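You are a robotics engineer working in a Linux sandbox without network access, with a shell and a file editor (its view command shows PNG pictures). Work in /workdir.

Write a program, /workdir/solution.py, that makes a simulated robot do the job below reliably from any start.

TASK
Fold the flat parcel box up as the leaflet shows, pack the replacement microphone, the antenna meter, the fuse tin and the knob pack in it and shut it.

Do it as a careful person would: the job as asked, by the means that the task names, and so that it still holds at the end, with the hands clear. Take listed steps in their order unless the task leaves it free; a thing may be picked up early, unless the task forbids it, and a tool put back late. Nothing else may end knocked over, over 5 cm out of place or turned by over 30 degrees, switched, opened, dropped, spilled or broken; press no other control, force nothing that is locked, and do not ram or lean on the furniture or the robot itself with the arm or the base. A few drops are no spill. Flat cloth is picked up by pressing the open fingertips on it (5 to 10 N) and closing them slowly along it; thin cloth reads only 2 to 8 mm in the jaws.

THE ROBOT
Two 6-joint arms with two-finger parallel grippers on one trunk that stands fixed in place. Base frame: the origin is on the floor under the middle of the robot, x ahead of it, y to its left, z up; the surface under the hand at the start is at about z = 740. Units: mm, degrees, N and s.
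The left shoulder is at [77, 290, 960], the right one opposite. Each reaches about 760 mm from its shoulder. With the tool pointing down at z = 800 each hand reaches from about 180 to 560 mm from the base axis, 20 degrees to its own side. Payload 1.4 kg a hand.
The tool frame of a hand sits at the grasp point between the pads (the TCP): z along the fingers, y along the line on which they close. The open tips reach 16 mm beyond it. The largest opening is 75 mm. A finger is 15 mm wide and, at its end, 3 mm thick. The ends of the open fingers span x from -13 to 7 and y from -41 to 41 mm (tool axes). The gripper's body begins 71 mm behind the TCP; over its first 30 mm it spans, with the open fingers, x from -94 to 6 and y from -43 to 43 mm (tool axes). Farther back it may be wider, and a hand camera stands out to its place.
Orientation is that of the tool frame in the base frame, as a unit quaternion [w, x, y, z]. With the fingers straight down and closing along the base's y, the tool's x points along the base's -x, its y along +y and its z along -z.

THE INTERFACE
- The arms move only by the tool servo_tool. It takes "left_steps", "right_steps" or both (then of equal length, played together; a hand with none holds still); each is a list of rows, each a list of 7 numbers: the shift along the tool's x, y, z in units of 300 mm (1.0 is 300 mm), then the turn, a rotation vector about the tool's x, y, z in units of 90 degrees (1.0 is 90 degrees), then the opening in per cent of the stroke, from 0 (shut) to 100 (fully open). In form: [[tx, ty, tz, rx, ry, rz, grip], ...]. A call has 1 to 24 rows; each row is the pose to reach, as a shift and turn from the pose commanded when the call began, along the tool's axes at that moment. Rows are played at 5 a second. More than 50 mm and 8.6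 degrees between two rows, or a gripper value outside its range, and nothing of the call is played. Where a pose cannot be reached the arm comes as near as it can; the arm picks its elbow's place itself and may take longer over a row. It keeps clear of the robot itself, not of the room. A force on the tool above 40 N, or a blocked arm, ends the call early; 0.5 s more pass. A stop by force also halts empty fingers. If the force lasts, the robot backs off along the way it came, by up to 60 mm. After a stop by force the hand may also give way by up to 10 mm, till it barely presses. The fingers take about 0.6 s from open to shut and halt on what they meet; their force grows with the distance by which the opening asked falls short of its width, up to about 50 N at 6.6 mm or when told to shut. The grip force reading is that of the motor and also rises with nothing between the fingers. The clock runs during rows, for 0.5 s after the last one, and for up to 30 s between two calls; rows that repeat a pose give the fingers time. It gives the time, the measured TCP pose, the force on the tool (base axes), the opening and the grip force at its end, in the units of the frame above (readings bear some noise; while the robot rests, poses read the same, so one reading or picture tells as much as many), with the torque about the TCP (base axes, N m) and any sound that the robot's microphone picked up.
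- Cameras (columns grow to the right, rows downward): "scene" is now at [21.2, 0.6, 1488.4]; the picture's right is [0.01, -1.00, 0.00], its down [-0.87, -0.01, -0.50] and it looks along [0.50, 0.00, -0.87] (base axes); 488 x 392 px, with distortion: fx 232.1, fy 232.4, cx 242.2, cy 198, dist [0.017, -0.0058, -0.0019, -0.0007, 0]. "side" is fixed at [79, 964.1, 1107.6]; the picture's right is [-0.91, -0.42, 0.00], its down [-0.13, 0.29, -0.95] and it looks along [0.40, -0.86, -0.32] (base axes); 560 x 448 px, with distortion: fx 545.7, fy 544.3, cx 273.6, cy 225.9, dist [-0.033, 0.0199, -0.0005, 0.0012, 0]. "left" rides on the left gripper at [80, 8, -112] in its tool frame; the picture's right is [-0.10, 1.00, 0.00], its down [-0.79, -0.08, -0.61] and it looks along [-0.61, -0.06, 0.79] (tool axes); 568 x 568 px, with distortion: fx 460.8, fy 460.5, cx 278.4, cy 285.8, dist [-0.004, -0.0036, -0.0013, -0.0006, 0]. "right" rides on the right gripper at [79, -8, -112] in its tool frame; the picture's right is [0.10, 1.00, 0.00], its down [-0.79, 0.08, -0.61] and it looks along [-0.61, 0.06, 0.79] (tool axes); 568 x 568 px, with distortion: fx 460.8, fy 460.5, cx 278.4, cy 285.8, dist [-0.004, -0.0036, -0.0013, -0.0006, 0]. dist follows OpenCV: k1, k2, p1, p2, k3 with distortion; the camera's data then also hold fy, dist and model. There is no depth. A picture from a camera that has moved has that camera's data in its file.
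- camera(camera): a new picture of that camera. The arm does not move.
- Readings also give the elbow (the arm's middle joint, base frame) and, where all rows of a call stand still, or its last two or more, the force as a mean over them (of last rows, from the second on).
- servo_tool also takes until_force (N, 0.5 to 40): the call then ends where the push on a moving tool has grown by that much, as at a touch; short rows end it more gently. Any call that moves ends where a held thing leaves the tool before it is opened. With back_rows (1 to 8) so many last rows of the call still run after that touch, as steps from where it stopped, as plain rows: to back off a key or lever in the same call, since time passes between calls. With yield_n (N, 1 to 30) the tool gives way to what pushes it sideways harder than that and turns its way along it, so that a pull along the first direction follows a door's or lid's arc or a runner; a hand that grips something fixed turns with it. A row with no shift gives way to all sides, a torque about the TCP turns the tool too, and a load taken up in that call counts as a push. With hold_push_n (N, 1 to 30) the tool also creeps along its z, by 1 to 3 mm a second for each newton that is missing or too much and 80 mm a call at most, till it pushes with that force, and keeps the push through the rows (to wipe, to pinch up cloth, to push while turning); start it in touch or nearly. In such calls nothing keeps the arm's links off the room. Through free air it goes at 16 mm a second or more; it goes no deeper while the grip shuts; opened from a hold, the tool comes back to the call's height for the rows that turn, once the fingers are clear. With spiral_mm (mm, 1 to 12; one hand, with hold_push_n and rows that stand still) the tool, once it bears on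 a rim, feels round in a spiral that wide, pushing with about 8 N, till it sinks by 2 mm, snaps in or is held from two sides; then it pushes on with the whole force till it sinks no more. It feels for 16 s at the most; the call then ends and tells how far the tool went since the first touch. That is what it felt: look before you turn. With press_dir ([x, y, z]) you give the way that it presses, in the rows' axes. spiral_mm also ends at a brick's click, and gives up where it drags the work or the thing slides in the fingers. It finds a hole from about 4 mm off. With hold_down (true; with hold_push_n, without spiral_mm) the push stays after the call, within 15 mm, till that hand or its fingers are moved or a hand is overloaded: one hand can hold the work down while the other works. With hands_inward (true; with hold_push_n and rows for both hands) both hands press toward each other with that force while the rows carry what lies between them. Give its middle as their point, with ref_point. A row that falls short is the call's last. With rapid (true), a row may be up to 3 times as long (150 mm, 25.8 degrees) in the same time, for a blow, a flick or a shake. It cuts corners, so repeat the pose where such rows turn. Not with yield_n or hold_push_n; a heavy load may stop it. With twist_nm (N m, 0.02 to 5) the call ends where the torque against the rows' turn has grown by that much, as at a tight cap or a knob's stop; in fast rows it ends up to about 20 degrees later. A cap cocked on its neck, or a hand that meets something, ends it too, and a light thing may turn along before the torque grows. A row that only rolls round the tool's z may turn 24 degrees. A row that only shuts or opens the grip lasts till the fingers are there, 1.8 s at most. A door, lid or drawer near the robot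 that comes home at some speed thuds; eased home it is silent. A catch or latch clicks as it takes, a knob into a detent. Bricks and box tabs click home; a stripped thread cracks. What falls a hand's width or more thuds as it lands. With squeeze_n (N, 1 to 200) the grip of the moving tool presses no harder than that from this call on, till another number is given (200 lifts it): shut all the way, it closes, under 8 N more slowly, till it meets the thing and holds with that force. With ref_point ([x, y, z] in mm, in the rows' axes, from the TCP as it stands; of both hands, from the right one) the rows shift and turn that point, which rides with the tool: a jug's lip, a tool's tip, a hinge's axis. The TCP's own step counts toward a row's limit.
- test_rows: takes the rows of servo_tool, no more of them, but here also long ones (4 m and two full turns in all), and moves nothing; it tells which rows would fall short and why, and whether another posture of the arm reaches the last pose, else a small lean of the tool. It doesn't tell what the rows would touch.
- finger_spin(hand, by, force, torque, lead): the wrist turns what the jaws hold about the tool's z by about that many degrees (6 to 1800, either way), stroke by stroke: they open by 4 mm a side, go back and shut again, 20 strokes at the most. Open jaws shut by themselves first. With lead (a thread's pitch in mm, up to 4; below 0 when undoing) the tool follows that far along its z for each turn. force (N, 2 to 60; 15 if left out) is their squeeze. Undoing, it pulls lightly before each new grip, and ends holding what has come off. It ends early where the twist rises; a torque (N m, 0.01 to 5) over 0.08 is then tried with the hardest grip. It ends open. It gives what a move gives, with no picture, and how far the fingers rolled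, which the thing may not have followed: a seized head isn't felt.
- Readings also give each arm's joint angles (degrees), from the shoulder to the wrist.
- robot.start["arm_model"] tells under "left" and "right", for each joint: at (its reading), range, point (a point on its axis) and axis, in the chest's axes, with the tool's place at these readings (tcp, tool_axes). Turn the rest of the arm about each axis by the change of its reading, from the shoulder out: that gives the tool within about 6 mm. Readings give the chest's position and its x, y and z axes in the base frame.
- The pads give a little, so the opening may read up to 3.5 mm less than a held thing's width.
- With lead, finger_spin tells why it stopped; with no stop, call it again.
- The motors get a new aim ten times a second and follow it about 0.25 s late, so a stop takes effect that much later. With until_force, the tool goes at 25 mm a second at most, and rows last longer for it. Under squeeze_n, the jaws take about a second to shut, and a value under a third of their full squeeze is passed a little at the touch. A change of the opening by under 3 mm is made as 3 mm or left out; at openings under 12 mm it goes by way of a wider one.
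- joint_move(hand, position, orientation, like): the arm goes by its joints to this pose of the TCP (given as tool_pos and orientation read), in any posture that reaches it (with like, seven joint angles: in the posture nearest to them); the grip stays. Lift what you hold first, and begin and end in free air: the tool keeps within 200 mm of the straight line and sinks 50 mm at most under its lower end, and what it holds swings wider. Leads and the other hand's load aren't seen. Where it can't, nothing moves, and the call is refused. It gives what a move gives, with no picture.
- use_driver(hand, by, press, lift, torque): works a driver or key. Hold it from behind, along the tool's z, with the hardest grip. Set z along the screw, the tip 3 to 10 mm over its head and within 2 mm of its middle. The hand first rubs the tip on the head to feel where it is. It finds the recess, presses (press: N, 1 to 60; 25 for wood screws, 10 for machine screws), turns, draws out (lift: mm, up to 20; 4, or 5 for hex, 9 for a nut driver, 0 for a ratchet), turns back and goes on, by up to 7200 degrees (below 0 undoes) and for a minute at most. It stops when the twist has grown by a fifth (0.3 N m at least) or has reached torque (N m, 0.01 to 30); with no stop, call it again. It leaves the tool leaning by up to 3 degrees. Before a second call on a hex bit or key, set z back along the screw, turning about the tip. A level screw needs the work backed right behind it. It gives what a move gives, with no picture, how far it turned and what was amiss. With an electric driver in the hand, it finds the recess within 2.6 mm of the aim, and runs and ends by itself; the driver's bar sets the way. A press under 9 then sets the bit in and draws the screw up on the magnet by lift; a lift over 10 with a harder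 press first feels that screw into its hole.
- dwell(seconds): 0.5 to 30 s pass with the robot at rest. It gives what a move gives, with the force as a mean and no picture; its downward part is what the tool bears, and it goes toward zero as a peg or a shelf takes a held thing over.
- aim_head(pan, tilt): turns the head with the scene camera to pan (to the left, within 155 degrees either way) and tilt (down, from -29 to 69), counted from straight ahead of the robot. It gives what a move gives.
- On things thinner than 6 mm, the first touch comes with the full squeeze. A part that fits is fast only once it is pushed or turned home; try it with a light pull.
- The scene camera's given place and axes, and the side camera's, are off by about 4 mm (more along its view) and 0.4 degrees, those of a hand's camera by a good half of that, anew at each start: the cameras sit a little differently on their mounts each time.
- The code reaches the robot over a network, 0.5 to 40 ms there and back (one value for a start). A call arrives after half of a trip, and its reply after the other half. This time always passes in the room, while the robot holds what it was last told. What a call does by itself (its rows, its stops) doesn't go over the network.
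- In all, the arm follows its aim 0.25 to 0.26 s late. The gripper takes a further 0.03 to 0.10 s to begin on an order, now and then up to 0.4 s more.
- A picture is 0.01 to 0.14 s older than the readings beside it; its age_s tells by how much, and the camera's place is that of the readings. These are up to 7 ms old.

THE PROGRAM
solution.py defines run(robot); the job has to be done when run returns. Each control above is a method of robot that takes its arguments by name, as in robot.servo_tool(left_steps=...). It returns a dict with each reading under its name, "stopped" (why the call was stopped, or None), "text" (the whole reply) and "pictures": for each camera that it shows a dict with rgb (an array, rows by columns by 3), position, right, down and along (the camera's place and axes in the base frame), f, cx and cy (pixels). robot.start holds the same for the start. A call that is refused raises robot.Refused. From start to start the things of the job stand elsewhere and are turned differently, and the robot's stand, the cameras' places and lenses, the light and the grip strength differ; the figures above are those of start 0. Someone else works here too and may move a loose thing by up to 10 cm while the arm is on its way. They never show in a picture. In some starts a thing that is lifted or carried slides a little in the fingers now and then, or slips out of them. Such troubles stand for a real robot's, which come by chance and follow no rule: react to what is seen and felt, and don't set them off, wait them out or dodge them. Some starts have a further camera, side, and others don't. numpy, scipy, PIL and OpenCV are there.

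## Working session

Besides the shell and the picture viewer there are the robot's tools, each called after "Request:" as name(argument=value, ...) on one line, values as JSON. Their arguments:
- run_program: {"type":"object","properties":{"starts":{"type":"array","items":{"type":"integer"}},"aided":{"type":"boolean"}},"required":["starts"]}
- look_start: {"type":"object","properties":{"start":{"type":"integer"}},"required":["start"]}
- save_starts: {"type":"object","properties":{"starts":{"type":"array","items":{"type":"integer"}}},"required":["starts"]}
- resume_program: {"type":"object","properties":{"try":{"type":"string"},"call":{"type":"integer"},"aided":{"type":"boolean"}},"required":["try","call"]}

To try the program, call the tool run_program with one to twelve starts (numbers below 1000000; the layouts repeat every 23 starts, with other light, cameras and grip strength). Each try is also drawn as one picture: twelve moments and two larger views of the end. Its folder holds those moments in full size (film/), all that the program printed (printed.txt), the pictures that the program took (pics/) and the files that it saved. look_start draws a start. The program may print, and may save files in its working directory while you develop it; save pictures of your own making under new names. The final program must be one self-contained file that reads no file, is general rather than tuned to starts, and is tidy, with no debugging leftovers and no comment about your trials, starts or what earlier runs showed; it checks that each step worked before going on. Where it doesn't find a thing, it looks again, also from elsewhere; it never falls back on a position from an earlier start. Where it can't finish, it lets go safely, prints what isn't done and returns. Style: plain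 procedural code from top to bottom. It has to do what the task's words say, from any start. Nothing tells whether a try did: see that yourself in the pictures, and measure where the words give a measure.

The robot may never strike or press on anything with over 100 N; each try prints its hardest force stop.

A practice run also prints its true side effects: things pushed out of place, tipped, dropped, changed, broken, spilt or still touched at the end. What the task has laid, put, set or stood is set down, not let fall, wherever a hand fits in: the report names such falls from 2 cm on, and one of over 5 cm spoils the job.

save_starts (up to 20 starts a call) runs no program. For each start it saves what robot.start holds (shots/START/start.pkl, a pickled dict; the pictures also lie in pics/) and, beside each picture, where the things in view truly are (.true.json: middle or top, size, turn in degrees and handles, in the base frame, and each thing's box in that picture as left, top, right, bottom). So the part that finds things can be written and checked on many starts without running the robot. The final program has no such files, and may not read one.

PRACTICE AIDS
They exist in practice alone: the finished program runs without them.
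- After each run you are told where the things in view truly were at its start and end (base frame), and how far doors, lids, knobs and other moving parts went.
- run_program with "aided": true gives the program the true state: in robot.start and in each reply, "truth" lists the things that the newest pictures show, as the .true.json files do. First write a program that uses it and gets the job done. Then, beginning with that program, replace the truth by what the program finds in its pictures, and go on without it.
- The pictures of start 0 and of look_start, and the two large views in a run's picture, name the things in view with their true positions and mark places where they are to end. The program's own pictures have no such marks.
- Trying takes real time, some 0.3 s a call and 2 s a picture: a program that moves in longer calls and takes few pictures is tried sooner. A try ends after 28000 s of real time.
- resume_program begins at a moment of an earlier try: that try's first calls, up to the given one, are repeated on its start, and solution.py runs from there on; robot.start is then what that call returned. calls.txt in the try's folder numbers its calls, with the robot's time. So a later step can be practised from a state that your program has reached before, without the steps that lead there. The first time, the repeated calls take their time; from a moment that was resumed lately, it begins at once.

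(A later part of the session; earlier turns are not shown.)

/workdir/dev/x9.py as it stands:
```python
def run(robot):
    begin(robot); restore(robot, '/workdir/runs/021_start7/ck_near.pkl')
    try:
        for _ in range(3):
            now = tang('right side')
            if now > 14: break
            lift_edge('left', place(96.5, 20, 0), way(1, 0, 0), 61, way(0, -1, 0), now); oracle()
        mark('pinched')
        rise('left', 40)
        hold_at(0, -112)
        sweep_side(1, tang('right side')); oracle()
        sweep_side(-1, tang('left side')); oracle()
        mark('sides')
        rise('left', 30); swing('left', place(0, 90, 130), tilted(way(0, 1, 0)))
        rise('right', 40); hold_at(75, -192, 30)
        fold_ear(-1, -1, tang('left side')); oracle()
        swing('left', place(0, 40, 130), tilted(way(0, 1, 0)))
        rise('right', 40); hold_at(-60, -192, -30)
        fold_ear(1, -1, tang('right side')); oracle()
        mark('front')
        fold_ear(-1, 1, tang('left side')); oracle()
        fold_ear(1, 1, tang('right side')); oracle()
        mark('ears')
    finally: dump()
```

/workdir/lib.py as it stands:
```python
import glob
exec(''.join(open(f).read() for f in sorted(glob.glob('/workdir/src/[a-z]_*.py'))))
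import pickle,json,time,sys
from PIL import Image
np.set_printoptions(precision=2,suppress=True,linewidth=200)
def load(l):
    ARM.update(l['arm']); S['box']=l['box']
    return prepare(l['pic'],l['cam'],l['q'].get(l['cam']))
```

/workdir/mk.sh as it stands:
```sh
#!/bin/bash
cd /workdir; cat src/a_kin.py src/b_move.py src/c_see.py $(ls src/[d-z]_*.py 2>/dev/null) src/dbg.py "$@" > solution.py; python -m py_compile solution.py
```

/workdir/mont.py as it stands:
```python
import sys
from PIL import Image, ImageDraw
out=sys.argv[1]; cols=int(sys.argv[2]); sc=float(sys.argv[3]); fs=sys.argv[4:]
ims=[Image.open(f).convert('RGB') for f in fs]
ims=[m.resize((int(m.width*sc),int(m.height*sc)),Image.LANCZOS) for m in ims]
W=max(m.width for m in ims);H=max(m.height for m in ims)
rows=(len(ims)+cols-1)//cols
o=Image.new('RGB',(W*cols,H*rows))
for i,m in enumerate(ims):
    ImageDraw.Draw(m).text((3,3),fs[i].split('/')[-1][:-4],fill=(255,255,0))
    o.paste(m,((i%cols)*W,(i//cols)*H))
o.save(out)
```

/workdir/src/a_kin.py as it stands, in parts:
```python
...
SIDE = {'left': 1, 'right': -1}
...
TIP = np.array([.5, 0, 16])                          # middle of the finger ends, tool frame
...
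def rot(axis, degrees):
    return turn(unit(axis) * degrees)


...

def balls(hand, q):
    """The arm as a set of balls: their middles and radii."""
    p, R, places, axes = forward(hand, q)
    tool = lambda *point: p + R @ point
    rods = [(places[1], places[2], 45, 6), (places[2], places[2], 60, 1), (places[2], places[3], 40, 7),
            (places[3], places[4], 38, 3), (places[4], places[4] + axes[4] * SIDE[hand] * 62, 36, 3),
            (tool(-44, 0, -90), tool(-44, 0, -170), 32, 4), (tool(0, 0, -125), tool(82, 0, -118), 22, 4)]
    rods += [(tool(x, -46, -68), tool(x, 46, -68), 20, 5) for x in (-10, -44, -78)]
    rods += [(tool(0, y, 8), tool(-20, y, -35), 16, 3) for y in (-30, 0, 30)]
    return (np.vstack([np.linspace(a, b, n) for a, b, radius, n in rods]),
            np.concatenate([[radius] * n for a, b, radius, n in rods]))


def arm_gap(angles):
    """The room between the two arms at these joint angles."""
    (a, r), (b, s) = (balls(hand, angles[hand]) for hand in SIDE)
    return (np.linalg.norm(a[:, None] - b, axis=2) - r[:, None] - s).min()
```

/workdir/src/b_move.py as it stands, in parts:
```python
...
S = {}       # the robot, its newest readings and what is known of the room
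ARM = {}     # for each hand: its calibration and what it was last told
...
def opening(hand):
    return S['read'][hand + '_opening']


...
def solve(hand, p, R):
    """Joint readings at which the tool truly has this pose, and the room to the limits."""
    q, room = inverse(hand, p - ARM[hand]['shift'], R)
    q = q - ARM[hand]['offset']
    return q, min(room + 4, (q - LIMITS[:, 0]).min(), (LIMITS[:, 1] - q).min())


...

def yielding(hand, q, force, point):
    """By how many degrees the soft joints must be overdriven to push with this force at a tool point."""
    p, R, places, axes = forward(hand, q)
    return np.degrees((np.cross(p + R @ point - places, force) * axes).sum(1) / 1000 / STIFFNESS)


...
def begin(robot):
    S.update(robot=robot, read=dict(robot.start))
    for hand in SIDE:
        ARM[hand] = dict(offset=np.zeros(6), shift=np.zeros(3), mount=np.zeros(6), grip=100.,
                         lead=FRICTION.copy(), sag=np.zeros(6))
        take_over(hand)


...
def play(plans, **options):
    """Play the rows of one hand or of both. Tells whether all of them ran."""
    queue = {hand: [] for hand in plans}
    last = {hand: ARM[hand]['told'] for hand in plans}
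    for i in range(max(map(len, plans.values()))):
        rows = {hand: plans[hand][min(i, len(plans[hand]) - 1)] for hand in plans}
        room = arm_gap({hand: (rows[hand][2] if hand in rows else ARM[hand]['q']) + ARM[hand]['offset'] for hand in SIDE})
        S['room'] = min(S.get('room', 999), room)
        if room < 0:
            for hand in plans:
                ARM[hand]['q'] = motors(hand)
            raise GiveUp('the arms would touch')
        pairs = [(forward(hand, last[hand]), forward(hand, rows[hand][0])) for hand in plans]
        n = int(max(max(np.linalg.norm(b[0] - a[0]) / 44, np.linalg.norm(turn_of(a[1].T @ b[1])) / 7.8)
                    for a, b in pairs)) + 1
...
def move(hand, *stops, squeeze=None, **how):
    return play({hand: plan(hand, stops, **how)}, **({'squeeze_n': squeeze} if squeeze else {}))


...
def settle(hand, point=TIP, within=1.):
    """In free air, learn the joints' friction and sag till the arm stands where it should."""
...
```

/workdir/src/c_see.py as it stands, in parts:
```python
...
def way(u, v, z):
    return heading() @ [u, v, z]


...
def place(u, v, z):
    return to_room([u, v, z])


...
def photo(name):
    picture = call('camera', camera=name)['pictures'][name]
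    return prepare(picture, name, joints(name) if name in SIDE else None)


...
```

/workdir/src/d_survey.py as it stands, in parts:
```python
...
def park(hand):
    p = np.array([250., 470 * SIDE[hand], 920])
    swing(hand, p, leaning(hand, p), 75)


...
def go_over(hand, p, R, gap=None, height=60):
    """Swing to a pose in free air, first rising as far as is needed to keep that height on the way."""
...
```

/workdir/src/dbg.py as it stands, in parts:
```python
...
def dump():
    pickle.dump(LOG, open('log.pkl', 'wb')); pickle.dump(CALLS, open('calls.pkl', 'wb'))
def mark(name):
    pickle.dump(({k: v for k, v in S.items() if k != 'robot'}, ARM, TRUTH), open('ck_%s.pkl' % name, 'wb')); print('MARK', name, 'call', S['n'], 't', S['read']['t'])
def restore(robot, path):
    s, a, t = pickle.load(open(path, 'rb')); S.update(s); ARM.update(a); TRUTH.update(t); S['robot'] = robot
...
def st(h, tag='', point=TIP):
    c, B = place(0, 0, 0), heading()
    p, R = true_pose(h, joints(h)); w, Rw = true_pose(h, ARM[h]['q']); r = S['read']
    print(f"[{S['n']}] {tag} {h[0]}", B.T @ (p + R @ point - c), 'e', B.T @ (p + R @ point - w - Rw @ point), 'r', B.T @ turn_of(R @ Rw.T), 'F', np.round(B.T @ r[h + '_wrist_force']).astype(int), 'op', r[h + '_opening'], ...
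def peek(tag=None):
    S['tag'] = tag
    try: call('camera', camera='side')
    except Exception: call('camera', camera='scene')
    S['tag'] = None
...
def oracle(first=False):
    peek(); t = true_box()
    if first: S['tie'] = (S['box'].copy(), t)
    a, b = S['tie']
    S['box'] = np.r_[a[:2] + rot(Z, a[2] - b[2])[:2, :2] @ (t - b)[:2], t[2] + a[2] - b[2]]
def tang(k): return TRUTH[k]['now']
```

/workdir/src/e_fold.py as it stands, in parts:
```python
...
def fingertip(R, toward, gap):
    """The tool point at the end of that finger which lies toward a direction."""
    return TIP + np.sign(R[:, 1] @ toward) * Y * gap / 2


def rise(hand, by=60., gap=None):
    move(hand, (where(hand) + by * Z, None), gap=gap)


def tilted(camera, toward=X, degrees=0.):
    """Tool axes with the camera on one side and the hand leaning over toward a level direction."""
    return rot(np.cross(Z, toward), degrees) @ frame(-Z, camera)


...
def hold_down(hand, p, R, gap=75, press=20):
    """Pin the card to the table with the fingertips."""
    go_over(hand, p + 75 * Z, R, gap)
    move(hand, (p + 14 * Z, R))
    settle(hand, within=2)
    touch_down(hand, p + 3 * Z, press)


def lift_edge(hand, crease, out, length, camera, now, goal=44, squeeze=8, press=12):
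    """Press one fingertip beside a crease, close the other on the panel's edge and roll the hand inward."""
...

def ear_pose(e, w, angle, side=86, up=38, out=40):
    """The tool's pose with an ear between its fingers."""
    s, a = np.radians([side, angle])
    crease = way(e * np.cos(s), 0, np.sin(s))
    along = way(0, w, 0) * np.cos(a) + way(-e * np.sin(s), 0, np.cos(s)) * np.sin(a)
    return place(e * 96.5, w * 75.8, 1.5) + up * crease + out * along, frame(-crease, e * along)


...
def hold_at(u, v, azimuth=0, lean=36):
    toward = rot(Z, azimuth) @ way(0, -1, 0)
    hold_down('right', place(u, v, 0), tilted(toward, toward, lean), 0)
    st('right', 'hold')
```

```bash
cd /workdir && python - <<'EOF'
s=open('src/a_kin.py').read()
a=s.index('def arm_gap')
s=s[:a].rstrip()+'\n'
s=s.replace("\n\n\n\ndef balls","\n\n\ndef balls")
open('src/a_kin.py','w').write(s)
s=open('src/b_move.py').read()
s=s.replace('''def yielding(''','''def arm_gap(readings):
    """The room between the two arms at these joint readings."""
    (a, r), (b, s) = (balls(hand, readings[hand] + ARM[hand]['offset']) for hand in SIDE)
    apart = a[:, None] - b + ARM['left']['shift'] - ARM['right']['shift']
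    return (np.linalg.norm(apart, axis=2) - r[:, None] - s).min()


def yielding(''')
s=s.replace("arm_gap({hand: (rows[hand][2] if hand in rows else ARM[hand]['q']) + ARM[hand]['offset'] for hand in SIDE})","arm_gap({hand: rows[hand][2] if hand in rows else ARM[hand]['q'] for hand in SIDE})")
open('src/b_move.py','w').write(s)
s=open('src/e_fold.py').read()
s=s.replace("up=38, out=40","up=38, out=36")
open('src/e_fold.py','w').write(s)
s=open('dev/x9.py').read()
s=s.replace("hold_at(75, -192, 30)","hold_at(80, -197, 20, 40)")
open('dev/x9.py','w').write(s)
EOF
python - <<'EOF'
import pickle,numpy as np
np.set_printoptions(precision=1,suppress=True)
s,a,t=pickle.load(open('/workdir/runs/021_start7/ck_near.pkl','rb'))
for h in a: print(h,{k:a[h][k] for k in('offset','shift','mount','lead','sag')})
EOF
./mk.sh dev/x9.py
```

```text
left {'offset': array([-0.1,  0.8,  1.2, -5. , -0.4,  4.2]), 'shift': array([-14.3,   0.9,  10.3]), 'mount': array([ 1.1, -0.8, -1.3, -0.1, -0.3, -0.1]), 'lead': array([0.9, 1.5, 1.3, 1.5, 1.4, 1.6]), 'sag': array([ 0.2,  0.9,  0.7, -1.5,  1. ,  0.9])}
right {'offset': array([ 0. , -0.1,  1. ,  1.9,  1.4, -0.2]), 'shift': array([10.7,  0.1,  1.9]), 'mount': array([ 1.9, -0. , -1.1,  0.1, -0.2, -0.1]), 'lead': array([0.5, 1.3, 1. , 0.9, 1. , 0.7]), 'sag': array([-0. ,  0. , -0.3, -0. ,  0.2,  0.1])}
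```

Request:
resume_program(try="021_start7", call=162, aided=true)

```text
start 7: the program ran to its end; ended at 506 s after 172 calls; force stops 0; side effects: pz box inner is still touched; picture: runs/023_start7/film.png
truly, at the start (base frame, mm): flat parcel box middle [440.0, 136.0, 741.0], turned 7.0 degrees; replacement microphone middle [419.0, -250.0, 752.0], turned -96.0 degrees; flat parcel box inside top [440.0, 138.0, 743.0], turned 7.0 degrees; antenna meter middle [541.0, -155.0, 751.0], turned 112.0 degrees; fuse tin middle [448.0, -146.0, 749.0], turned 87.0 degrees; knob pack middle [325.0, -83.0, 750.0], turned -172.0 degrees; flat parcel box left side middle [314.0, 121.0, 741.0], turned to 0.0 degrees (shut 90.0, open 0.0); flat parcel box left front ear middle [326.0, 17.0, 741.0], turned to -0.0 degrees (shut 90.0, open 0.0); flat parcel box left back ear middle [302.0, 226.0, 741.0], turned to 0.0 degrees (shut 90.0, open 0.0); flat parcel box inner wall middle [461.0, -40.0, 741.0], turned to -0.0 degrees (shut 90.0, open 0.0); flat parcel box front wall middle [453.0, 27.0, 741.0], turned to -0.0 degrees (shut 90.0, open 0.0); flat parcel box back wall middle [427.0, 245.0, 741.0], turned to -0.0 degrees (shut 90.0, open 0.0); flat parcel box wall top middle [457.0, -7.0, 741.0], turned to -0.0 degrees (shut 90.0, open 0.0); flat parcel box left lid wing middle [300.0, 339.0, 741.0], turned to 0.0 degrees (shut 90.0, open 0.0); flat parcel box right side middle [566.0, 151.0, 741.0], turned to -0.0 degrees (shut 90.0, open 0.0); flat parcel box lid middle [415.0, 349.0, 741.0], turned to 0.0 degrees (shut 90.0, open 0.0)
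truly, at the end (base frame, mm): flat parcel box middle [387.0, 173.0, 742.0], turned -1.0 degrees; replacement microphone middle [419.0, -250.0, 752.0], turned -96.0 degrees; flat parcel box inside top [387.0, 175.0, 743.0], turned -1.0 degrees; antenna meter middle [541.0, -155.0, 751.0], turned 112.0 degrees; fuse tin middle [448.0, -146.0, 749.0], turned 87.0 degrees; knob pack middle [325.0, -83.0, 750.0], turned -172.0 degrees; flat parcel box right back ear middle [464.0, 253.0, 778.0], turned to 79.9 degrees (shut 90.0, open 0.0); flat parcel box inner wall middle [384.0, -3.0, 741.0], turned to 0.3 degrees (shut 90.0, open 0.0); flat parcel box wall top middle [385.0, 30.0, 742.0], turned to 0.2 degrees (shut 90.0, open 0.0); flat parcel box right side middle [491.0, 172.0, 772.0], turned to 76.6 degrees (shut 90.0, open 0.0); flat parcel box front wall middle [385.0, 64.0, 742.0], turned to -0.7 degrees (shut 90.0, open 0.0); flat parcel box left front ear middle [314.0, 94.0, 776.0], turned to 81.1 degrees (shut 90.0, open 0.0); flat parcel box back wall middle [389.0, 283.0, 742.0], turned to -0.0 degrees (shut 90.0, open 0.0); flat parcel box left back ear middle [316.0, 255.0, 776.0], turned to 81.6 degrees (shut 90.0, open 0.0); flat parcel box right front ear middle [461.0, 92.0, 779.0], turned to 80.2 degrees (shut 90.0, open 0.0); flat parcel box right lid wing middle [506.0, 390.0, 742.0], turned to 0.3 degrees (shut 90.0, open 0.0)
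truly, parts that move: flat parcel box left side turns from 90 (shut) to 0 (open) degrees: 0 at the start, 0 to 137.9 on the way, 82.1 at the end; flat parcel box left front ear turns from 90 (shut) to 0 (open) degrees: -0 at the start, -4.6 to 141.2 on the way, 81.1 at the end; flat parcel box left back ear turns from 90 (shut) to 0 (open) degrees: 0 at the start, -4.8 to 141.9 on the way, 81.6 at the end; flat parcel box inner wall turns from 90 (shut) to 0 (open) degrees: -0 at the start, -0.1 to 1.7 on the way, 0.3 at the end; flat parcel box front wall turns from 90 (shut) to 0 (open) degrees: -0 at the start, -3.6 to 0.6 on the way, -0.7 at the end; flat parcel box back wall turns from 90 (shut) to 0 (open) degrees: -0 at the start, -1 to 0.5 on the way, -0 at the end; flat parcel box wall top turns from 90 (shut) to 0 (open) degrees: -0 at the start, -0.2 to 1 on the way, 0.2 at the end; flat parcel box left lid wing turns from 90 (shut) to 0 (open) degrees: 0 at the start, 0 to 0.2 on the way, 0.1 at the end
 [387, 173, 743] -1 1 
[303] rest l [ 67.5 -83.1  82.1] e [ 3.  -0.8 -5.1] r [-0.5  0.   0.5] F [-1  0 -3] op 30.4 0.1 FW=-1 IW=0 LBE=0 LFE=81 LS=81 RFE=80 RS=76 box [387, 173, 742] -1 0 
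MARK front call 304 t 449.0
[309] around l [-103.8  112.1   39. ] e [-0.7  0.3 -0.1] r [ 0.   0.2 -0. ] F [-2  0  2] op 44.4 0.1 FW=-1 LBE=0 LFE=81 LS=81 RFE=80 RS=76? box [387, 173, 742] -1 0 
[310] gripped l [-100.8  111.8   38.7] e [ 2.4  0.  -0.3] r [-0.1 -0.3 -0.3] F [-1 -2  0] op 2.4 25.7 FW=-1 LFE=81 LS=84 RFE=80 RS=76? box [387, 173, 742] -1 0 
[311] ear 50 l [-72.9 100.2  40.3] e [-1.2  1.3 -1. ] r [0.5 0.5 0.8] F [-2 -1  0] op 2.4 25.6 LBE=49 LFE=81 LS=85 RFE=80? RS=76? box [387, 173, 742] -1 0 
[312] ear 100 l [-64.8  71.3  41.6] e [-1.   1.8 -0.3] r [0.6 0.1 1. ] F [-4  1  1] op 2.4 25.5 BW=0 LBE=99 LFE=81 LS=85 RFE=80? RS=76? box [387, 173, 742] -1 0 
[313] ear 142 l [-77.5  49.5  40.7] e [-0.5  2.  -0.2] r [0.5 0.3 0.9] F [ 2 -1 -1] op 2.4 25.6 BW=-1 FW=0 LBE=141 LFE=81 LS=86 RFE=80 RS=76 box [387, 173, 742] -1 1 
[314] waited l [-78.   49.3  40.5] e [-0.9  1.9 -0.5] r [0.3 0.4 0. ] F [ 1 -1 -1] op 2.4 25.8 BW=0 LBE=141 LFE=81 LS=86 RFE=80 RS=76 box [387, 173, 742] -1 0 
[318] rest l [-51.6  79.6  88.7] e [ 9.8 -0.2  1.9] r [-0.4 -2.  -0.1] F [-1  0 -2] op 30.4 0.0 LBE=81 LFE=81 LS=82 RFE=80? RS=76? box [387, 173, 742] -1 0 
[324] around l [106.1 111.7  36.9] e [-1.3 -0.1 -1.3] r [-0.2  0.2 -0.1] F [0 0 2] op 44.4 0.0 LBE=81 LFE=81 LS=82? RFE=80? RS=76 box [387, 173, 742] -1 0 
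[325] gripped l [100.2 111.   37.4] e [-7.2 -0.8 -0.8] r [-0.3  1.5 -0.1] F [0 1 3] op 2.4 21.7 LBE=81 LFE=81 LS=82? RFE=80? RS=85 box [387, 173, 742] -1 0 
[326] ear 50 l [73.2 99.  40. ] e [ 1.6  0.1 -1.3] r [-0.3 -0.3 -1.5] F [-5  1  0] op 2.4 21.9 LBE=81 LFE=81 LS=82? RBE=48 RFE=80? RS=87 box [387, 173, 742] -1 0 
[327] ear 100 l [65.  71.4 41.2] e [ 1.2  1.9 -0.7] r [-0.2 -0.4 -1.8] F [-1  1  0] op 2.4 21.4 LBE=81 LFE=81 LS=82? RBE=98 RFE=80 RS=87 box [387, 173, 742] -1 0 
[328] ear 142 l [77.1 50.7 39.6] e [ 0.1  3.3 -1.3] r [-0.1 -0.3 -3.2] F [3 0 2] op 2.4 21.9 LBE=81 LFE=81 LS=82? RBE=137 RFE=80 RS=86 box [387, 173, 742] -1 0 
[329] waited l [77.  50.4 39.3] e [-0.1  2.9 -1.7] r [ 0.1 -0.1 -1.7] F [ 4 -1  1] op 2.4 22.0 LBE=81 LFE=81 LS=82? RBE=138 RFE=80 RS=86 box [387, 173, 742] -1 0 
[333] rest l [68.6 79.8 84.8] e [ 3.7 -1.6 -1.3] r [-0.2 -0.9 -0.2] F [ 0  0 -2] op 30.4 0.0 FW=0 LBE=81 LFE=81 LS=82? RBE=79 RFE=80 RS=76 box [387, 173, 742] -1 0 
MARK ears call 334 t 505.6
```

```bash
cd /workdir && cut -c1-190 runs/023_start7/printed.txt | head -60
```

```text
[173] press l [93.  22.8 -1.1] e [ 1.5  2.8 -1.2] r [ 0.8 -0.6  0.5] F [-1  1 19] op 74.5 0.8 LS=76 RBE=0 box [384, 173, 741] -1 0 
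[174] close l [92.2 22.7 -1. ] e [-1.5  2.7 -1.1] r [0.8 0.1 0.9] F [-2  1 18] op 69.6 0.9 LS=76 RBE=0 box [384, 173, 741] -1 0 
[175] close l [93.6 24.3 -0.4] e [-0.   4.3 -0.5] r [ 0.8 -0.   1.5] F [ 1  0 12] op 65.8 1.1 LS=76 RBE=0 box [384, 173, 741] -1 0 
[176] close l [93.5 22.6 -0.7] e [ 0.8  2.6 -0.9] r [ 0.8 -0.5  1.3] F [ 2  0 12] op 63.7 9.3 LS=76 RBE=0 RS=0 box [385, 173, 741] -1 0 
[177] sq l [93.2 22.6 -0.3] e [ 0.6  2.6 -0.5] r [ 0.8 -0.5  1.3] F [ 2  0 11] op 63.7 9.1 LS=76 RBE=0 RS=0 box [385, 173, 741] -1 0 
[178] roll 20 l [99.6 26.7  1.5] e [-8.4  6.7 -3.9] r [2.1 0.2 0.1] F [1 0 4] op 32.9 0.1 LS=75 RBE=0 RS=4 box [386, 174, 741] 0 0 
[179] back l [92.2 26.2 -1. ] e [-1.3  6.2 -1.1] r [0.8 0.9 1.4] F [-5  1 16] op 7.3 0.0 LS=75 RBE=0 RS=4 box [391, 175, 742] -1 0 
[181] clear l [128.9  22.5  31.9] e [ 0.9  2.5 -2.3] r [ 0.2 -0.1  0.4] F [-1  0 -2] op 74.9 0.0 LS=75 RBE=0 RS=4 box [390, 175, 741] -1 0 
[193] press l [90.6 23.9 -0.5] e [-0.9  3.9  0.1] r [ 1.6 -0.2  0. ] F [ 0  1 18] op 74.9 0.1 LS=75 RBE=0 RS=4 box [390, 175, 741] -1 0 
[194] close l [89.7 23.8 -0.5] e [-3.6  3.8  0.1] r [1.6 0.4 0.2] F [ 1  2 18] op 70.3 0.9 LS=75 RBE=0 RS=4 box [390, 175, 741] -1 0 
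[195] close l [90.9 23.8 -0.4] e [-2.   3.8  0.2] r [1.6 0.1 0.3] F [ 3 -1 12] op 67.2 5.6 LS=75 RBE=0 RS=5 box [391, 175, 741] -1 0 
[196] close l [94.3 23.5 -0.6] e [1.3 3.5 0. ] r [ 1.7 -0.4  0.4] F [ 3  0 12] op 63.0 3.5 LS=75 RBE=0 RS=5 box [390, 175, 741] -1 0 
[197] sq l [96.7 23.6 -0.1] e [2.4 3.6 0.6] r [ 1.8 -0.8  0.6] F [ 3  1 11] op 60.2 7.2 LS=75 RBE=0 RS=6 box [390, 175, 741] -1 0 
[199] roll 44 l [91.9 24.6  2.6] e [-2.7  4.6  2.1] r [ 0.  -0.3  1. ] F [-5  3 21] op 57.0 6.2 LS=75 RBE=0 RS=47 box [389, 175, 741] -1 0 
[200] back l [96.9 24.2  1.5] e [3.4 4.2 2.1] r [ 0.4 -0.7  0.8] F [-4  3 16] op 57.0 6.5 LS=75 RBE=0 RS=21 box [389, 175, 741] -1 0 
[202] clear l [133.4  19.6  57.7] e [ 5.4 -0.4  2.9] r [-0.1 -1.   0.1] F [-1  1 -1] op 74.9 0.0 LS=75 RBE=0 RS=18 box [389, 175, 741] -1 0 
MARK pinched call 203 t 291.6
[215] hold r [  -8.3 -117.1    1. ] e [-8.3 -5.1 -4.9] r [-1.4  1.5 -0.2] F [ 0  1 22] op 0.0 38.6 LS=75 RBE=0 RS=18 box [389, 175, 742] -1 0 
[221] behind l [164.9  19.6   4.6] e [ 1.1 -0.4  0.6] r [ 0.  -0.3 -0.2] F [ 0  0 -2] op 74.9 0.1 LS=75 RBE=0 RS=18 box [389, 175, 741] -1 0 
[222] touch l [150.   19.9   6.8] e [-4.7 -0.1  2.8] r [-0.   1.3 -0.4] F [ 8  0 -1] op 74.9 1.0 LS=75 RBE=0 RS=24 box [389, 175, 741] -1 0 
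[223] sweep 45 l [137.2  19.7  25.8] e [-3.5 -0.3 -1.9] r [-0.   0.9 -0.5] F [ 8  0 -2] op 74.9 0.3 LS=75 RBE=0 RS=46 box [389, 175, 742] -1 0 
[224] sweep 70 l [114.2  20.5  41. ] e [-4.6  0.5 -0.8] r [-0.   1.5  1. ] F [ 7  1 -1] op 74.9 0.9 LS=75 RBE=0 RS=72 box [389, 175, 742] -1 0 
[225] sweep 100 l [89.4 20.1 45.6] e [-0.6  0.1 -1. ] r [-0.1  0.8  1.5] F [ 8  0 -3] op 74.9 0.7 BW=0 LS=75 RBE=0 RS=98 box [389, 175, 742] -1 1 
[226] sweep 140 l [65.7 20.4 35.8] e [3.2 0.4 3.8] r [-0.1 -0.1  1.8] F [6 1 0] op 74.9 0.5 LS=75 RBE=0 RS=130 box [389, 175, 742] -1 0 
[227] waited l [65.6 20.4 36.1] e [3.  0.4 4.2] r [-0.1 -0.3  1.8] F [ 6  1 -1] op 74.9 0.6 LS=75 RS=130 box [389, 175, 742] -1 0 
[230] rest l [135.4  17.3 100.2] e [ 8.6 -2.7  8.4] r [ 0.1 -2.1 -0.5] F [-1  0  0] op 74.9 0.1 LS=75 RS=76 box [389, 175, 742] -1 0 
[238] behind l [-122.3   20.4   41.2] e [-0.1  0.4  0.1] r [ 0.   0.2 -0. ] F [1 0 1] op 74.9 0.0 LS=75 RS=76 box [389, 175, 742] -1 0 
[239] touch l [-95.4  20.3  42. ] e [17.8  0.3  1. ] r [ 0.1 -2.9  1.7] F [-5 -1  1] op 74.9 0.2 LS=94 RS=76 box [389, 175, 742] -1 0 
[240] sweep 100 l [-80.9  20.8  43.2] e [ 9.6  0.8 -0.9] r [ 0.2 -1.9  0.6] F [-6 -1  0] op 74.9 0.5 LS=113 RS=76 box [389, 175, 742] -1 0 
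[241] sweep 140 l [-66.1  21.1  33.4] e [-1.5  1.1  3.1] r [ 0.1  0.2 -0.4] F [-8  0  4] op 74.9 0.2 LBE=-1 LFE=-2 LS=136 RS=76 box [389, 175, 741] -1 0 
[242] waited l [-65.1  21.5  32.9] e [-0.5  1.5  2.7] r [ 0.1  0.2 -0.3] F [-7 -1  4] op 74.9 0.6 LBE=-4 LFE=-4 LS=137 RS=76 WT=0 box [389, 175, 741] -1 0 
[245] rest l [-113.6   19.2   92.5] e [13.2 -0.8  3.1] r [-0.6 -2.7  1.2] F [ 0  1 -1] op 74.9 0.0 LBE=0 LFE=0 LS=81 RS=76 WT=0 box [389, 175, 741] -1 0 
MARK sides call 246 t 353.6
[261] hold r [  76.6 -201.6    0. ] e [-3.4 -4.6 -4.7] r [-1.5  0.5  0.2] F [ 2  1 20] op 0.0 38.7 LBE=0 LFE=0? LS=81 RS=75 box [389, 174, 742] -1 0 
[266] around l [-104.6 -112.5   38.2] e [-1.2 -0.7 -0.8] r [-0.2  0.3  0.1] F [0 0 1] op 45.1 0.1 LBE=0 LFE=0 LS=81 RS=75 box [389, 174, 742] -1 0 
[267] gripped l [-102.3 -114.    37.6] e [ 1.  -2.2 -1.3] r [-0.6 -0.  -0.2] F [-1  0  2] op 2.4 22.6 LBE=0 LS=84 RS=75 box [388, 174, 742] -1 0 
[268] ear 50 l [ -71.1 -101.    40.3] e [ 0.5 -2.  -1. ] r [-0.7  0.3 -1.1] F [0 2 0] op 2.4 21.9 FW=0 LBE=0 LFE=48 LS=85 RS=75 box [388, 174, 742] -1 0 ROOM 29
[269] ear 100 l [-62.  -69.8  40.1] e [ 1.8 -0.3 -1.8] r [-0.2 -0.1 -1.2] F [ 3 -1 -1] op 2.4 23.7 LBE=0 LFE=98 LS=85 RS=75 box [388, 174, 742] -1 0 ROOM 29
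[270] ear 142 l [-76.7 -46.3  40. ] e [ 0.4  1.2 -0.9] r [ 0.4  0.1 -1.1] F [ 3  0 -1] op 2.4 22.5 LBE=0 LFE=140 LS=85 RS=75 box [387, 174, 742] -1 0 
[271] waited l [-77.9 -45.6  39.1] e [-0.9  1.8 -1.8] r [0.4 0.4 0.1] F [ 3 -1 -2] op 2.4 22.8 LBE=0 LFE=141 LS=85 RS=75 box [386, 174, 742] -1 0 
[275] rest l [-53.4 -81.9  88.6] e [ 7.7 -3.4  2.6] r [-0.9 -1.9  0. ] F [-1  0 -1] op 30.4 0.0 FW=0 LBE=0 LFE=81 LS=81 RS=75 box [387, 174, 742] -1 0 ROOM 37
[286] hold r [ -69.9 -196.3   -0.4] e [-9.9 -4.3 -5.9] r [-1.2  1.5  0.4] F [-1  1 23] op 0.0 38.4 LBE=0 LFE=81 LS=81 RS=75 box [387, 174, 742] -1 0 
[294] around l [ 107.3 -112.7   37.7] e [-0.4 -0.9 -0.4] r [-0.2  0.2 -0.2] F [-2  0 -1] op 44.4 0.2 LBE=0 LFE=81 LS=81 RS=75 box [387, 174, 742] -1 0 
[295] gripped l [ 102.6 -114.3   38.6] e [-5.1 -2.5  0.5] r [-0.8  1.4 -0.2] F [-2  0  0] op 2.4 26.4 LBE=0 LFE=81 LS=81 RS=85 box [387, 173, 742] -1 0 
[296] ear 50 l [  73.2 -101.5   43.3] e [ 1.6 -2.6  2. ] r [-0.7 -0.2  1.8] F [-5  2 -1] op 2.4 26.1 FW=-3 IW=1 LBE=0 LFE=81 LS=81 RFE=48 RS=87 WT=0 box [387, 173, 744] -1 0 
[297] ear 100 l [ 64.4 -71.8  43.4] e [ 0.6 -2.3  1.5] r [-0.7 -0.2  1.6] F [-4  3 -1] op 2.4 26.3 FW=-3 IW=1 LBE=0 LFE=81 LS=81 RFE=98 RS=87 WT=1 box [387, 173, 744] -1 1 
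[298] ear 142 l [ 76.9 -49.   42.1] e [-0.1 -1.6  1.2] r [-0.5 -0.1  2.5] F [ 3 -1  0] op 2.4 26.2 FW=-3 IW=1 LBE=0 LFE=81 LS=81 RFE=138 RS=87 WT=1 box [387, 173, 743] -1 1 
[299] waited l [ 77.2 -49.2  42.1] e [ 0.2 -1.7  1.1] r [-0.6 -0.1  1.3] F [ 3  0 -1] op 2.4 26.2 FW=-3 IW=1 LBE=0 LFE=81 LS=81 RFE=139 RS=86 WT=1 box [387, 173, 743] -1 1 
[303] rest l [ 67.5 -83.1  82.1] e [ 3.  -0.8 -5.1] r [-0.5  0.   0.5] F [-1  0 -3] op 30.4 0.1 FW=-1 IW=0 LBE=0 LFE=81 LS=81 RFE=80 RS=76 box [387, 173, 742] -1 0 
MARK front call 304 t 449.0
[309] around l [-103.8  112.1   39. ] e [-0.7  0.3 -0.1] r [ 0.   0.2 -0. ] F [-2  0  2] op 44.4 0.1 FW=-1 LBE=0 LFE=81 LS=81 RFE=80 RS=76? box [387, 173, 742] -1 0 
[310] gripped l [-100.8  111.8   38.7] e [ 2.4  0.  -0.3] r [-0.1 -0.3 -0.3] F [-1 -2  0] op 2.4 25.7 FW=-1 LFE=81 LS=84 RFE=80 RS=76? box [387, 173, 742] -1 0 
[311] ear 50 l [-72.9 100.2  40.3] e [-1.2  1.3 -1. ] r [0.5 0.5 0.8] F [-2 -1  0] op 2.4 25.6 LBE=49 LFE=81 LS=85 RFE=80? RS=76? box [387, 173, 742] -1 0 
[312] ear 100 l [-64.8  71.3  41.6] e [-1.   1.8 -0.3] r [0.6 0.1 1. ] F [-4  1  1] op 2.4 25.5 BW=0 LBE=99 LFE=81 LS=85 RFE=80? RS=76? box [387, 173, 742] -1 0 
[313] ear 142 l [-77.5  49.5  40.7] e [-0.5  2.  -0.2] r [0.5 0.3 0.9] F [ 2 -1 -1] op 2.4 25.6 BW=-1 FW=0 LBE=141 LFE=81 LS=86 RFE=80 RS=76 box [387, 173, 742] -1 1 
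[314] waited l [-78.   49.3  40.5] e [-0.9  1.9 -0.5] r [0.3 0.4 0. ] F [ 1 -1 -1] op 2.4 25.8 BW=0 LBE=141 LFE=81 LS=86 RFE=80 RS=76 box [387, 173, 742] -1 0 
[318] rest l [-51.6  79.6  88.7] e [ 9.8 -0.2  1.9] r [-0.4 -2.  -0.1] F [-1  0 -2] op 30.4 0.0 LBE=81 LFE=81 LS=82 RFE=80? RS=76? box [387, 173, 742] -1 0 
[324] around l [106.1 111.7  36.9] e [-1.3 -0.1 -1.3] r [-0.2  0.2 -0.1] F [0 0 2] op 44.4 0.0 LBE=81 LFE=81 LS=82? RFE=80? RS=76 box [387, 173, 742] -1 0 
[325] gripped l [100.2 111.   37.4] e [-7.2 -0.8 -0.8] r [-0.3  1.5 -0.1] F [0 1 3] op 2.4 21.7 LBE=81 LFE=81 LS=82? RFE=80? RS=85 box [387, 173, 742] -1 0 
[326] ear 50 l [73.2 99.  40. ] e [ 1.6  0.1 -1.3] r [-0.3 -0.3 -1.5] F [-5  1  0] op 2.4 21.9 LBE=81 LFE=81 LS=82? RBE=48 RFE=80? RS=87 box [387, 173, 742] -1 0 
```

```bash
cd /workdir && ls runs/023_start7/pics/*left.png; python mont.py v/a.png 4 0.68 $(ls runs/023_start7/pics/*left.png | tail -n +2 | head -14 | sed -n '1p;3,7p;8,10p;12,14p')
```

```text
runs/023_start7/pics/204_left.png
runs/023_start7/pics/226_left.png
runs/023_start7/pics/256_left.png
runs/023_start7/pics/270_left.png
runs/023_start7/pics/273_left.png
runs/023_start7/pics/287_left.png
runs/023_start7/pics/306_left.png
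runs/023_start7/pics/319_left.png
runs/023_start7/pics/334_left.png
runs/023_start7/pics/349_left.png
runs/023_start7/pics/352_left.png
runs/023_start7/pics/365_left.png
runs/023_start7/pics/368_left.png
runs/023_start7/pics/381_left.png
```

View /workdir/v/a.png

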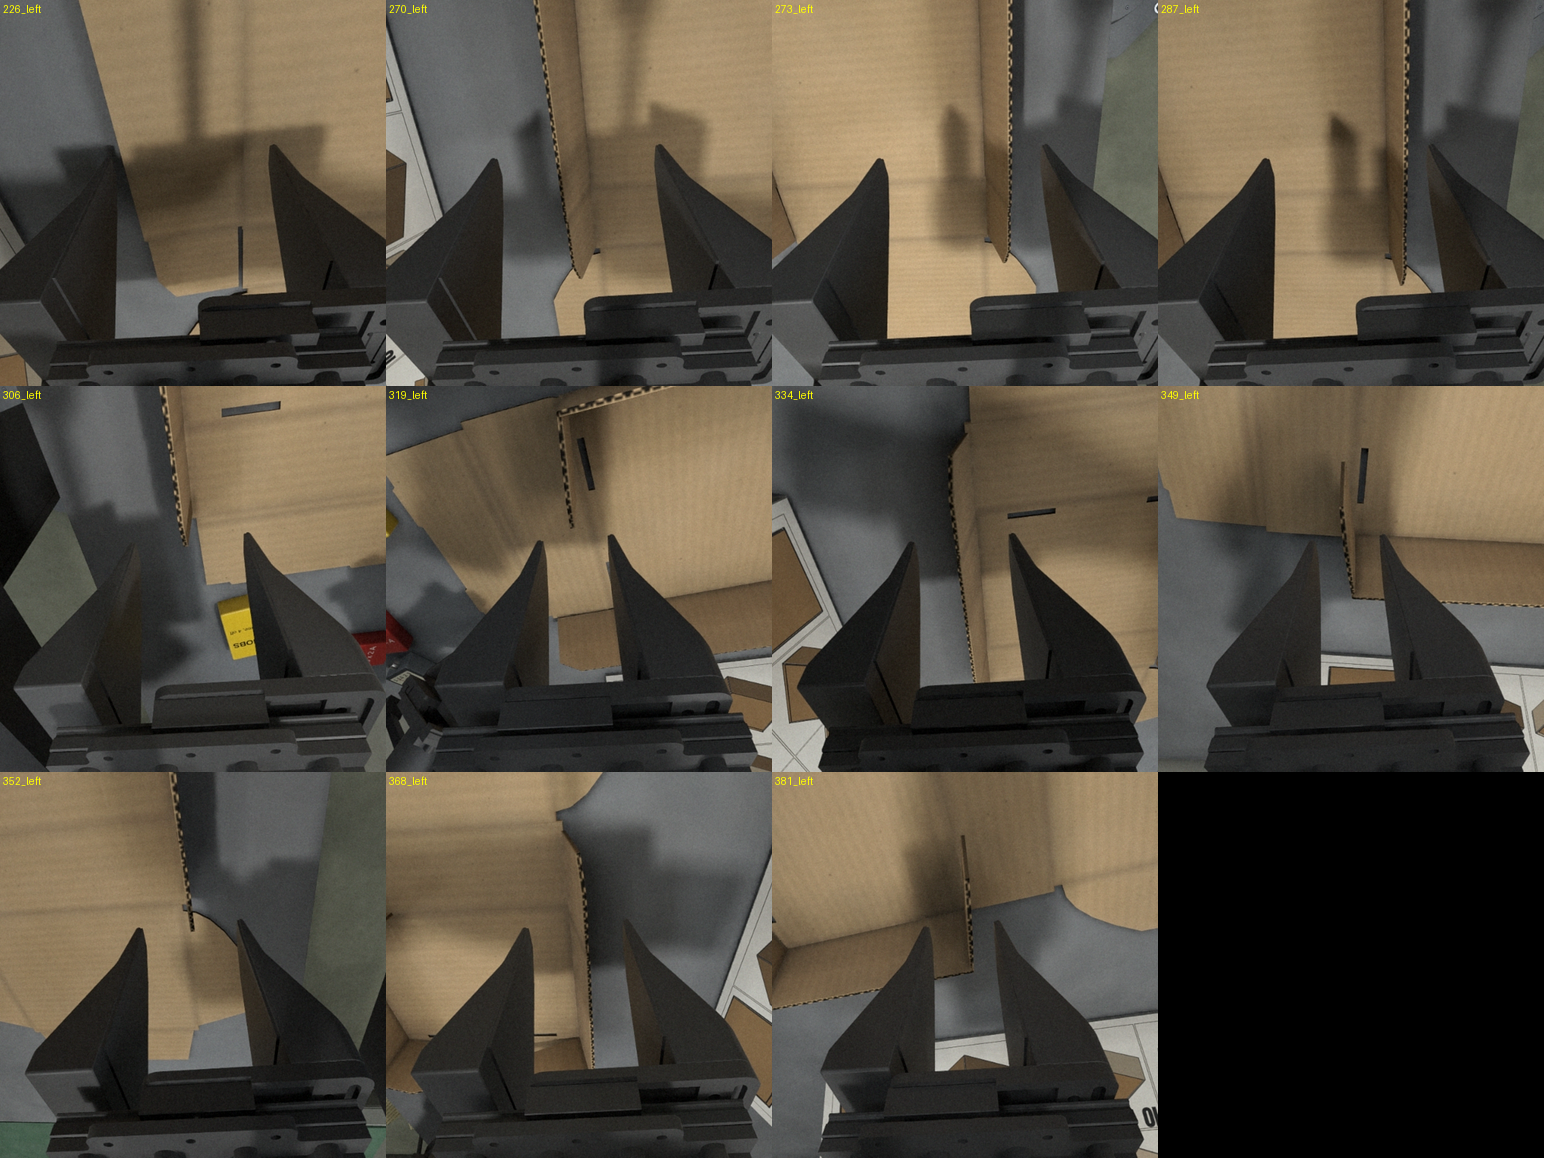

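```bash
cd /workdir && cat > off.py <<'EOF'
from lib import *
for h in SIDE: ARM[h]=dict(offset=np.zeros(6),shift=np.zeros(3))
def Q(h,p,R,point=TIP): return solve(h,p-R@point,R)
def gap2(a,b): return int(arm_gap(dict(left=a,right=b)))
EOF
cat > t9.py <<'EOF'
from off import *
for box in ((385,175,0),(410,200,0)):
  S['box']=np.array(box,float); print(box)
  out=way(0,-1,0)
  for hand in SIDE:
   for u in (-80,-20,20):
    for back in (0,15):
      row=[]
      for roll in (-3,10,20,30):
        R=rot(way(0,1,0),-back)@tilted(way(-1,0,0),-out,roll)
        row.append(int(Q(hand,place(u,-143,3),R,fingertip(R,-out,60))[1]))
      print('  pinch',hand,u,back,row)
  for hv,lean in ((25,32),(35,28)):
    ql,room=Q('left',place(0,hv,3),tilted(way(0,1,0),way(0,1,0),lean)); print('  hold',hv,lean,int(room))
    for u in (-30,0):
      row=[]
      for v,z,l,g in ((-214,2,28,0),(-155,76,28,0),(-79,98,28,0),(-55,90,28,0),(-45,82,28,42),(-41,61,25,42),(-50,38,15,32),(-68,25,0,12)):
        R=tilted(way(-1,0,0),out,l); q,r=Q('right',place(u,v,z),R,fingertip(R,-out,g)); row.append('%d/%d'%(r,gap2(ql,q)))
      print('    ',u,row)
EOF
python t9.py
```

```text
(385, 175, 0)
  pinch left -80 0 [43, 58, 62, 55]
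  pinch left -80 15 [58, 57, 48, 41]
  pinch left -20 0 [35, 49, 60, 62]
  pinch left -20 15 [54, 69, 61, 55]
  pinch left 20 0 [27, 43, 53, 61]
  pinch left 20 15 [49, 65, 71, 65]
  pinch right -80 0 [50, 32, 16, -2]
  pinch right -80 15 [65, 46, 30, 12]
  pinch right -20 0 [42, 23, 4, -24]
  pinch right -20 15 [61, 42, 25, 4]
  pinch right 20 0 [35, 10, -19, -50]
  pinch right 20 15 [57, 38, 20, -11]
  hold 25 32 36
     -30 ['63/176', '58/100', '51/23', '50/0', '54/13', '53/18', '41/7', '5/-8']
     0 ['62/176', '54/100', '46/23', '45/0', '49/13', '47/19', '26/7', '-14/1']
  hold 35 28 36
     -30 ['63/178', '58/102', '51/25', '50/2', '54/14', '53/19', '41/9', '5/-6']
     0 ['62/178', '54/102', '46/25', '45/1', '49/14', '47/20', '26/9', '-14/2']
(410, 200, 0)
  pinch left -80 0 [43, 56, 65, 58]
  pinch left -80 15 [60, 57, 49, 43]
  pinch left -20 0 [34, 47, 57, 61]
  pinch left -20 15 [55, 69, 63, 57]
  pinch left 20 0 [26, 40, 49, 58]
  pinch left 20 15 [50, 64, 73, 67]
  pinch right -80 0 [44, 24, 4, -23]
  pinch right -80 15 [61, 41, 23, 0]
  pinch right -20 0 [34, 4, -27, -59]
  pinch right -20 15 [55, 35, 14, -23]
  pinch right 20 0 [13, -24, -54, -86]
  pinch right 20 15 [50, 24, -10, -46]
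  hold 25 32 31
     -30 ['63/176', '54/100', '44/23', '37/0', '46/13', '38/18', '12/7', '-29/13']
     0 ['62/176', '48/100', '28/23', '15/0', '23/13', '15/19', '-8/11', '-49/26']
  hold 35 28 31
     -30 ['63/178', '54/102', '44/25', '37/2', '46/14', '38/19', '12/9', '-29/14']
     0 ['62/178', '48/102', '28/25', '15/1', '23/14', '15/20', '-8/14', '-49/28']
```

```bash
cd /workdir && python - <<'EOF'
s=open('src/a_kin.py').read()
s=s.replace('def balls(hand, q):','def balls(hand, q, gap):')
s=s.replace("""    rods += [(tool(x, -46, -68), tool(x, 46, -68), 20, 5) for x in (-10, -44, -78)]
    rods += [(tool(0, y, 8), tool(-20, y, -35), 16, 3) for y in (-30, 0, 30)]
""","""    rods += [(tool(x, -27, -87), tool(x, 27, -87), 21, 3) for x in (-10, -44, -78)]
    for s in (-1, 1):
        rods += [(tool(0, s * gap / 2, 8), tool(-30, s * (gap / 2 + 4), -32), 13, 4),
                 (tool(-8, s * (gap / 2 + 9), -54), tool(-56, s * (gap / 2 + 9), -54), 17, 3)]
""")
open('src/a_kin.py','w').write(s)
s=open('src/b_move.py').read()
s=s.replace('def arm_gap(readings):','def arm_gap(readings, gaps):')
s=s.replace("at these joint readings.","at these joint readings and openings.")
s=s.replace("readings[hand] + ARM[hand]['offset']) for","readings[hand] + ARM[hand]['offset'], gaps[hand]) for")
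s=s.replace("""        room = arm_gap({hand: rows[hand][2] if hand in rows else ARM[hand]['q'] for hand in SIDE})
""","""        room = arm_gap({hand: rows[hand][2] if hand in rows else ARM[hand]['q'] for hand in SIDE},
                       {hand: max(rows[hand][1] * .75 if hand in rows else 0, opening(hand)) for hand in SIDE})
""")
open('src/b_move.py','w').write(s)
EOF
sed -i 's/def gap2(a,b).*/def gap2(a,b,ga=75,gb=75): return int(arm_gap(dict(left=a,right=b),dict(left=ga,right=gb)))/' off.py
cat > t9.py <<'EOF'
from off import *
for box in ((385,175,0),(410,200,0)):
  S['box']=np.array(box,float); print(box)
  out=way(0,-1,0)
  for hv,lean in ((32,32),(40,30)):
    ql,room=Q('left',place(0,hv,3),tilted(way(0,1,0),way(0,1,0),lean)); print('  hold',hv,lean,int(room))
    for u,back in ((-20,12),(0,15)):
      row=[]
      for v,z,l,g in ((-214,2,28,0),(-155,76,28,0),(-79,98,28,0),(-55,90,28,0),(-45,82,28,42),(-41,61,25,42),(-50,38,15,32),(-68,25,0,12)):
        R=rot(way(0,1,0),-back)@tilted(way(-1,0,0),out,l); q,r=Q('right',place(u,v,z),R,fingertip(R,-out,g)); row.append('%d/%d'%(r,gap2(ql,q,0,g)))
      print('    ',u,row)
EOF
python t9.py
```

```text
(385, 175, 0)
  hold 32 32 35
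     -20 ['55/216', '66/150', '63/72', '63/50', '66/41', '65/40', '54/42', '32/25']
     0 ['57/217', '68/150', '64/72', '64/50', '67/40', '66/40', '55/42', '28/25']
  hold 40 30 34
     -20 ['55/220', '66/154', '63/75', '63/55', '66/45', '65/45', '54/46', '32/28']
     0 ['57/220', '68/154', '64/75', '64/55', '67/45', '66/44', '55/46', '28/29']
(410, 200, 0)
  hold 32 32 29
     -20 ['64/216', '67/150', '58/72', '56/50', '60/41', '59/40', '39/42', '-2/25']
     0 ['67/217', '69/150', '59/72', '57/50', '61/40', '57/40', '35/42', '-6/28']
  hold 40 30 29
     -20 ['64/220', '67/154', '58/75', '56/55', '60/45', '59/45', '39/46', '-2/29']
     0 ['67/220', '69/154', '59/75', '57/55', '61/45', '57/44', '35/46', '-6/32']
```

```bash
cd /workdir && cat >> src/e_fold.py <<'EOF'

def front_pose(v, z, lean, u=-10):
    return place(u, v, z), rot(way(0, 1, 0), -15) @ tilted(way(-1, 0, 0), way(0, -1, 0), lean)


def roll_front():
    """Lift the front wall by the inner wall's edge and roll the inner wall over it till the tabs click."""
    hand, inward = 'right', way(0, 1, 0)
    inner = lambda gap: fingertip(front_pose(0, 0, 0)[1], inward, gap)
    go_over(hand, *front_pose(-216, 50, 28), 0, 40)
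    photo(hand)
    move(hand, front_pose(-216, 9, 28), step=12)
    settle(hand, within=1.5)
    move(hand, front_pose(-214, 2, 28), step=3)
    st(hand, 'behind')
    move(hand, front_pose(-205, 3, 28), step=3, force=1.5 * inward, rest=1)
    st(hand, 'touch')
    for v, z in (-195, 25), (-175, 52), (-150, 76), (-118, 92), (-79, 98), (-55, 90):
        move(hand, front_pose(v, z, 28), step=6, force=1.5 * inward)
        st(hand, 'lift')
    peek()
    move(hand, front_pose(-45, 82, 28), point=inner(42), gap=42, step=5)
    st(hand, 'open', inner(42))
    for v, z, lean, gap in (-41, 61, 25, 42), (-46, 45, 18, 36), (-56, 33, 10, 27):
        move(hand, front_pose(v, z, lean), point=inner(gap), gap=gap, step=5, angle=3, squeeze=200)
        st(hand, 'down', inner(gap))
        peek()
    move(hand, front_pose(-75, 27, 3), gap=0, squeeze=40, step=5, rest=5)
    st(hand, 'squeezed')
    move(hand, (None, None), gap=34, rest=2)
    rise(hand, 70)
    photo(hand)
    st(hand, 'rest')
EOF
cat > dev/x10.py <<'EOF'
def run(robot):
    begin(robot); restore(robot, '/workdir/runs/023_start7/ck_ears.pkl')
    try:
        rise('right', 60); park('right')
        for _ in range(4):
            now = tang('inner wall')
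            if now > 7: break
            lift_edge('left', place(0, -146.7, 0), way(0, -1, 0), 58.8, way(-1, 0, 0), now, goal=26); oracle()
        mark('pinched')
        hold_down('left', place(0, 35, 0), tilted(way(0, 1, 0), way(0, 1, 0), 30), 0); st('left', 'hold')
        mark('held')
        roll_front(); oracle()
        mark('front')
    finally: dump()
EOF
./mk.sh dev/x10.py
```

```text
(no output)
```

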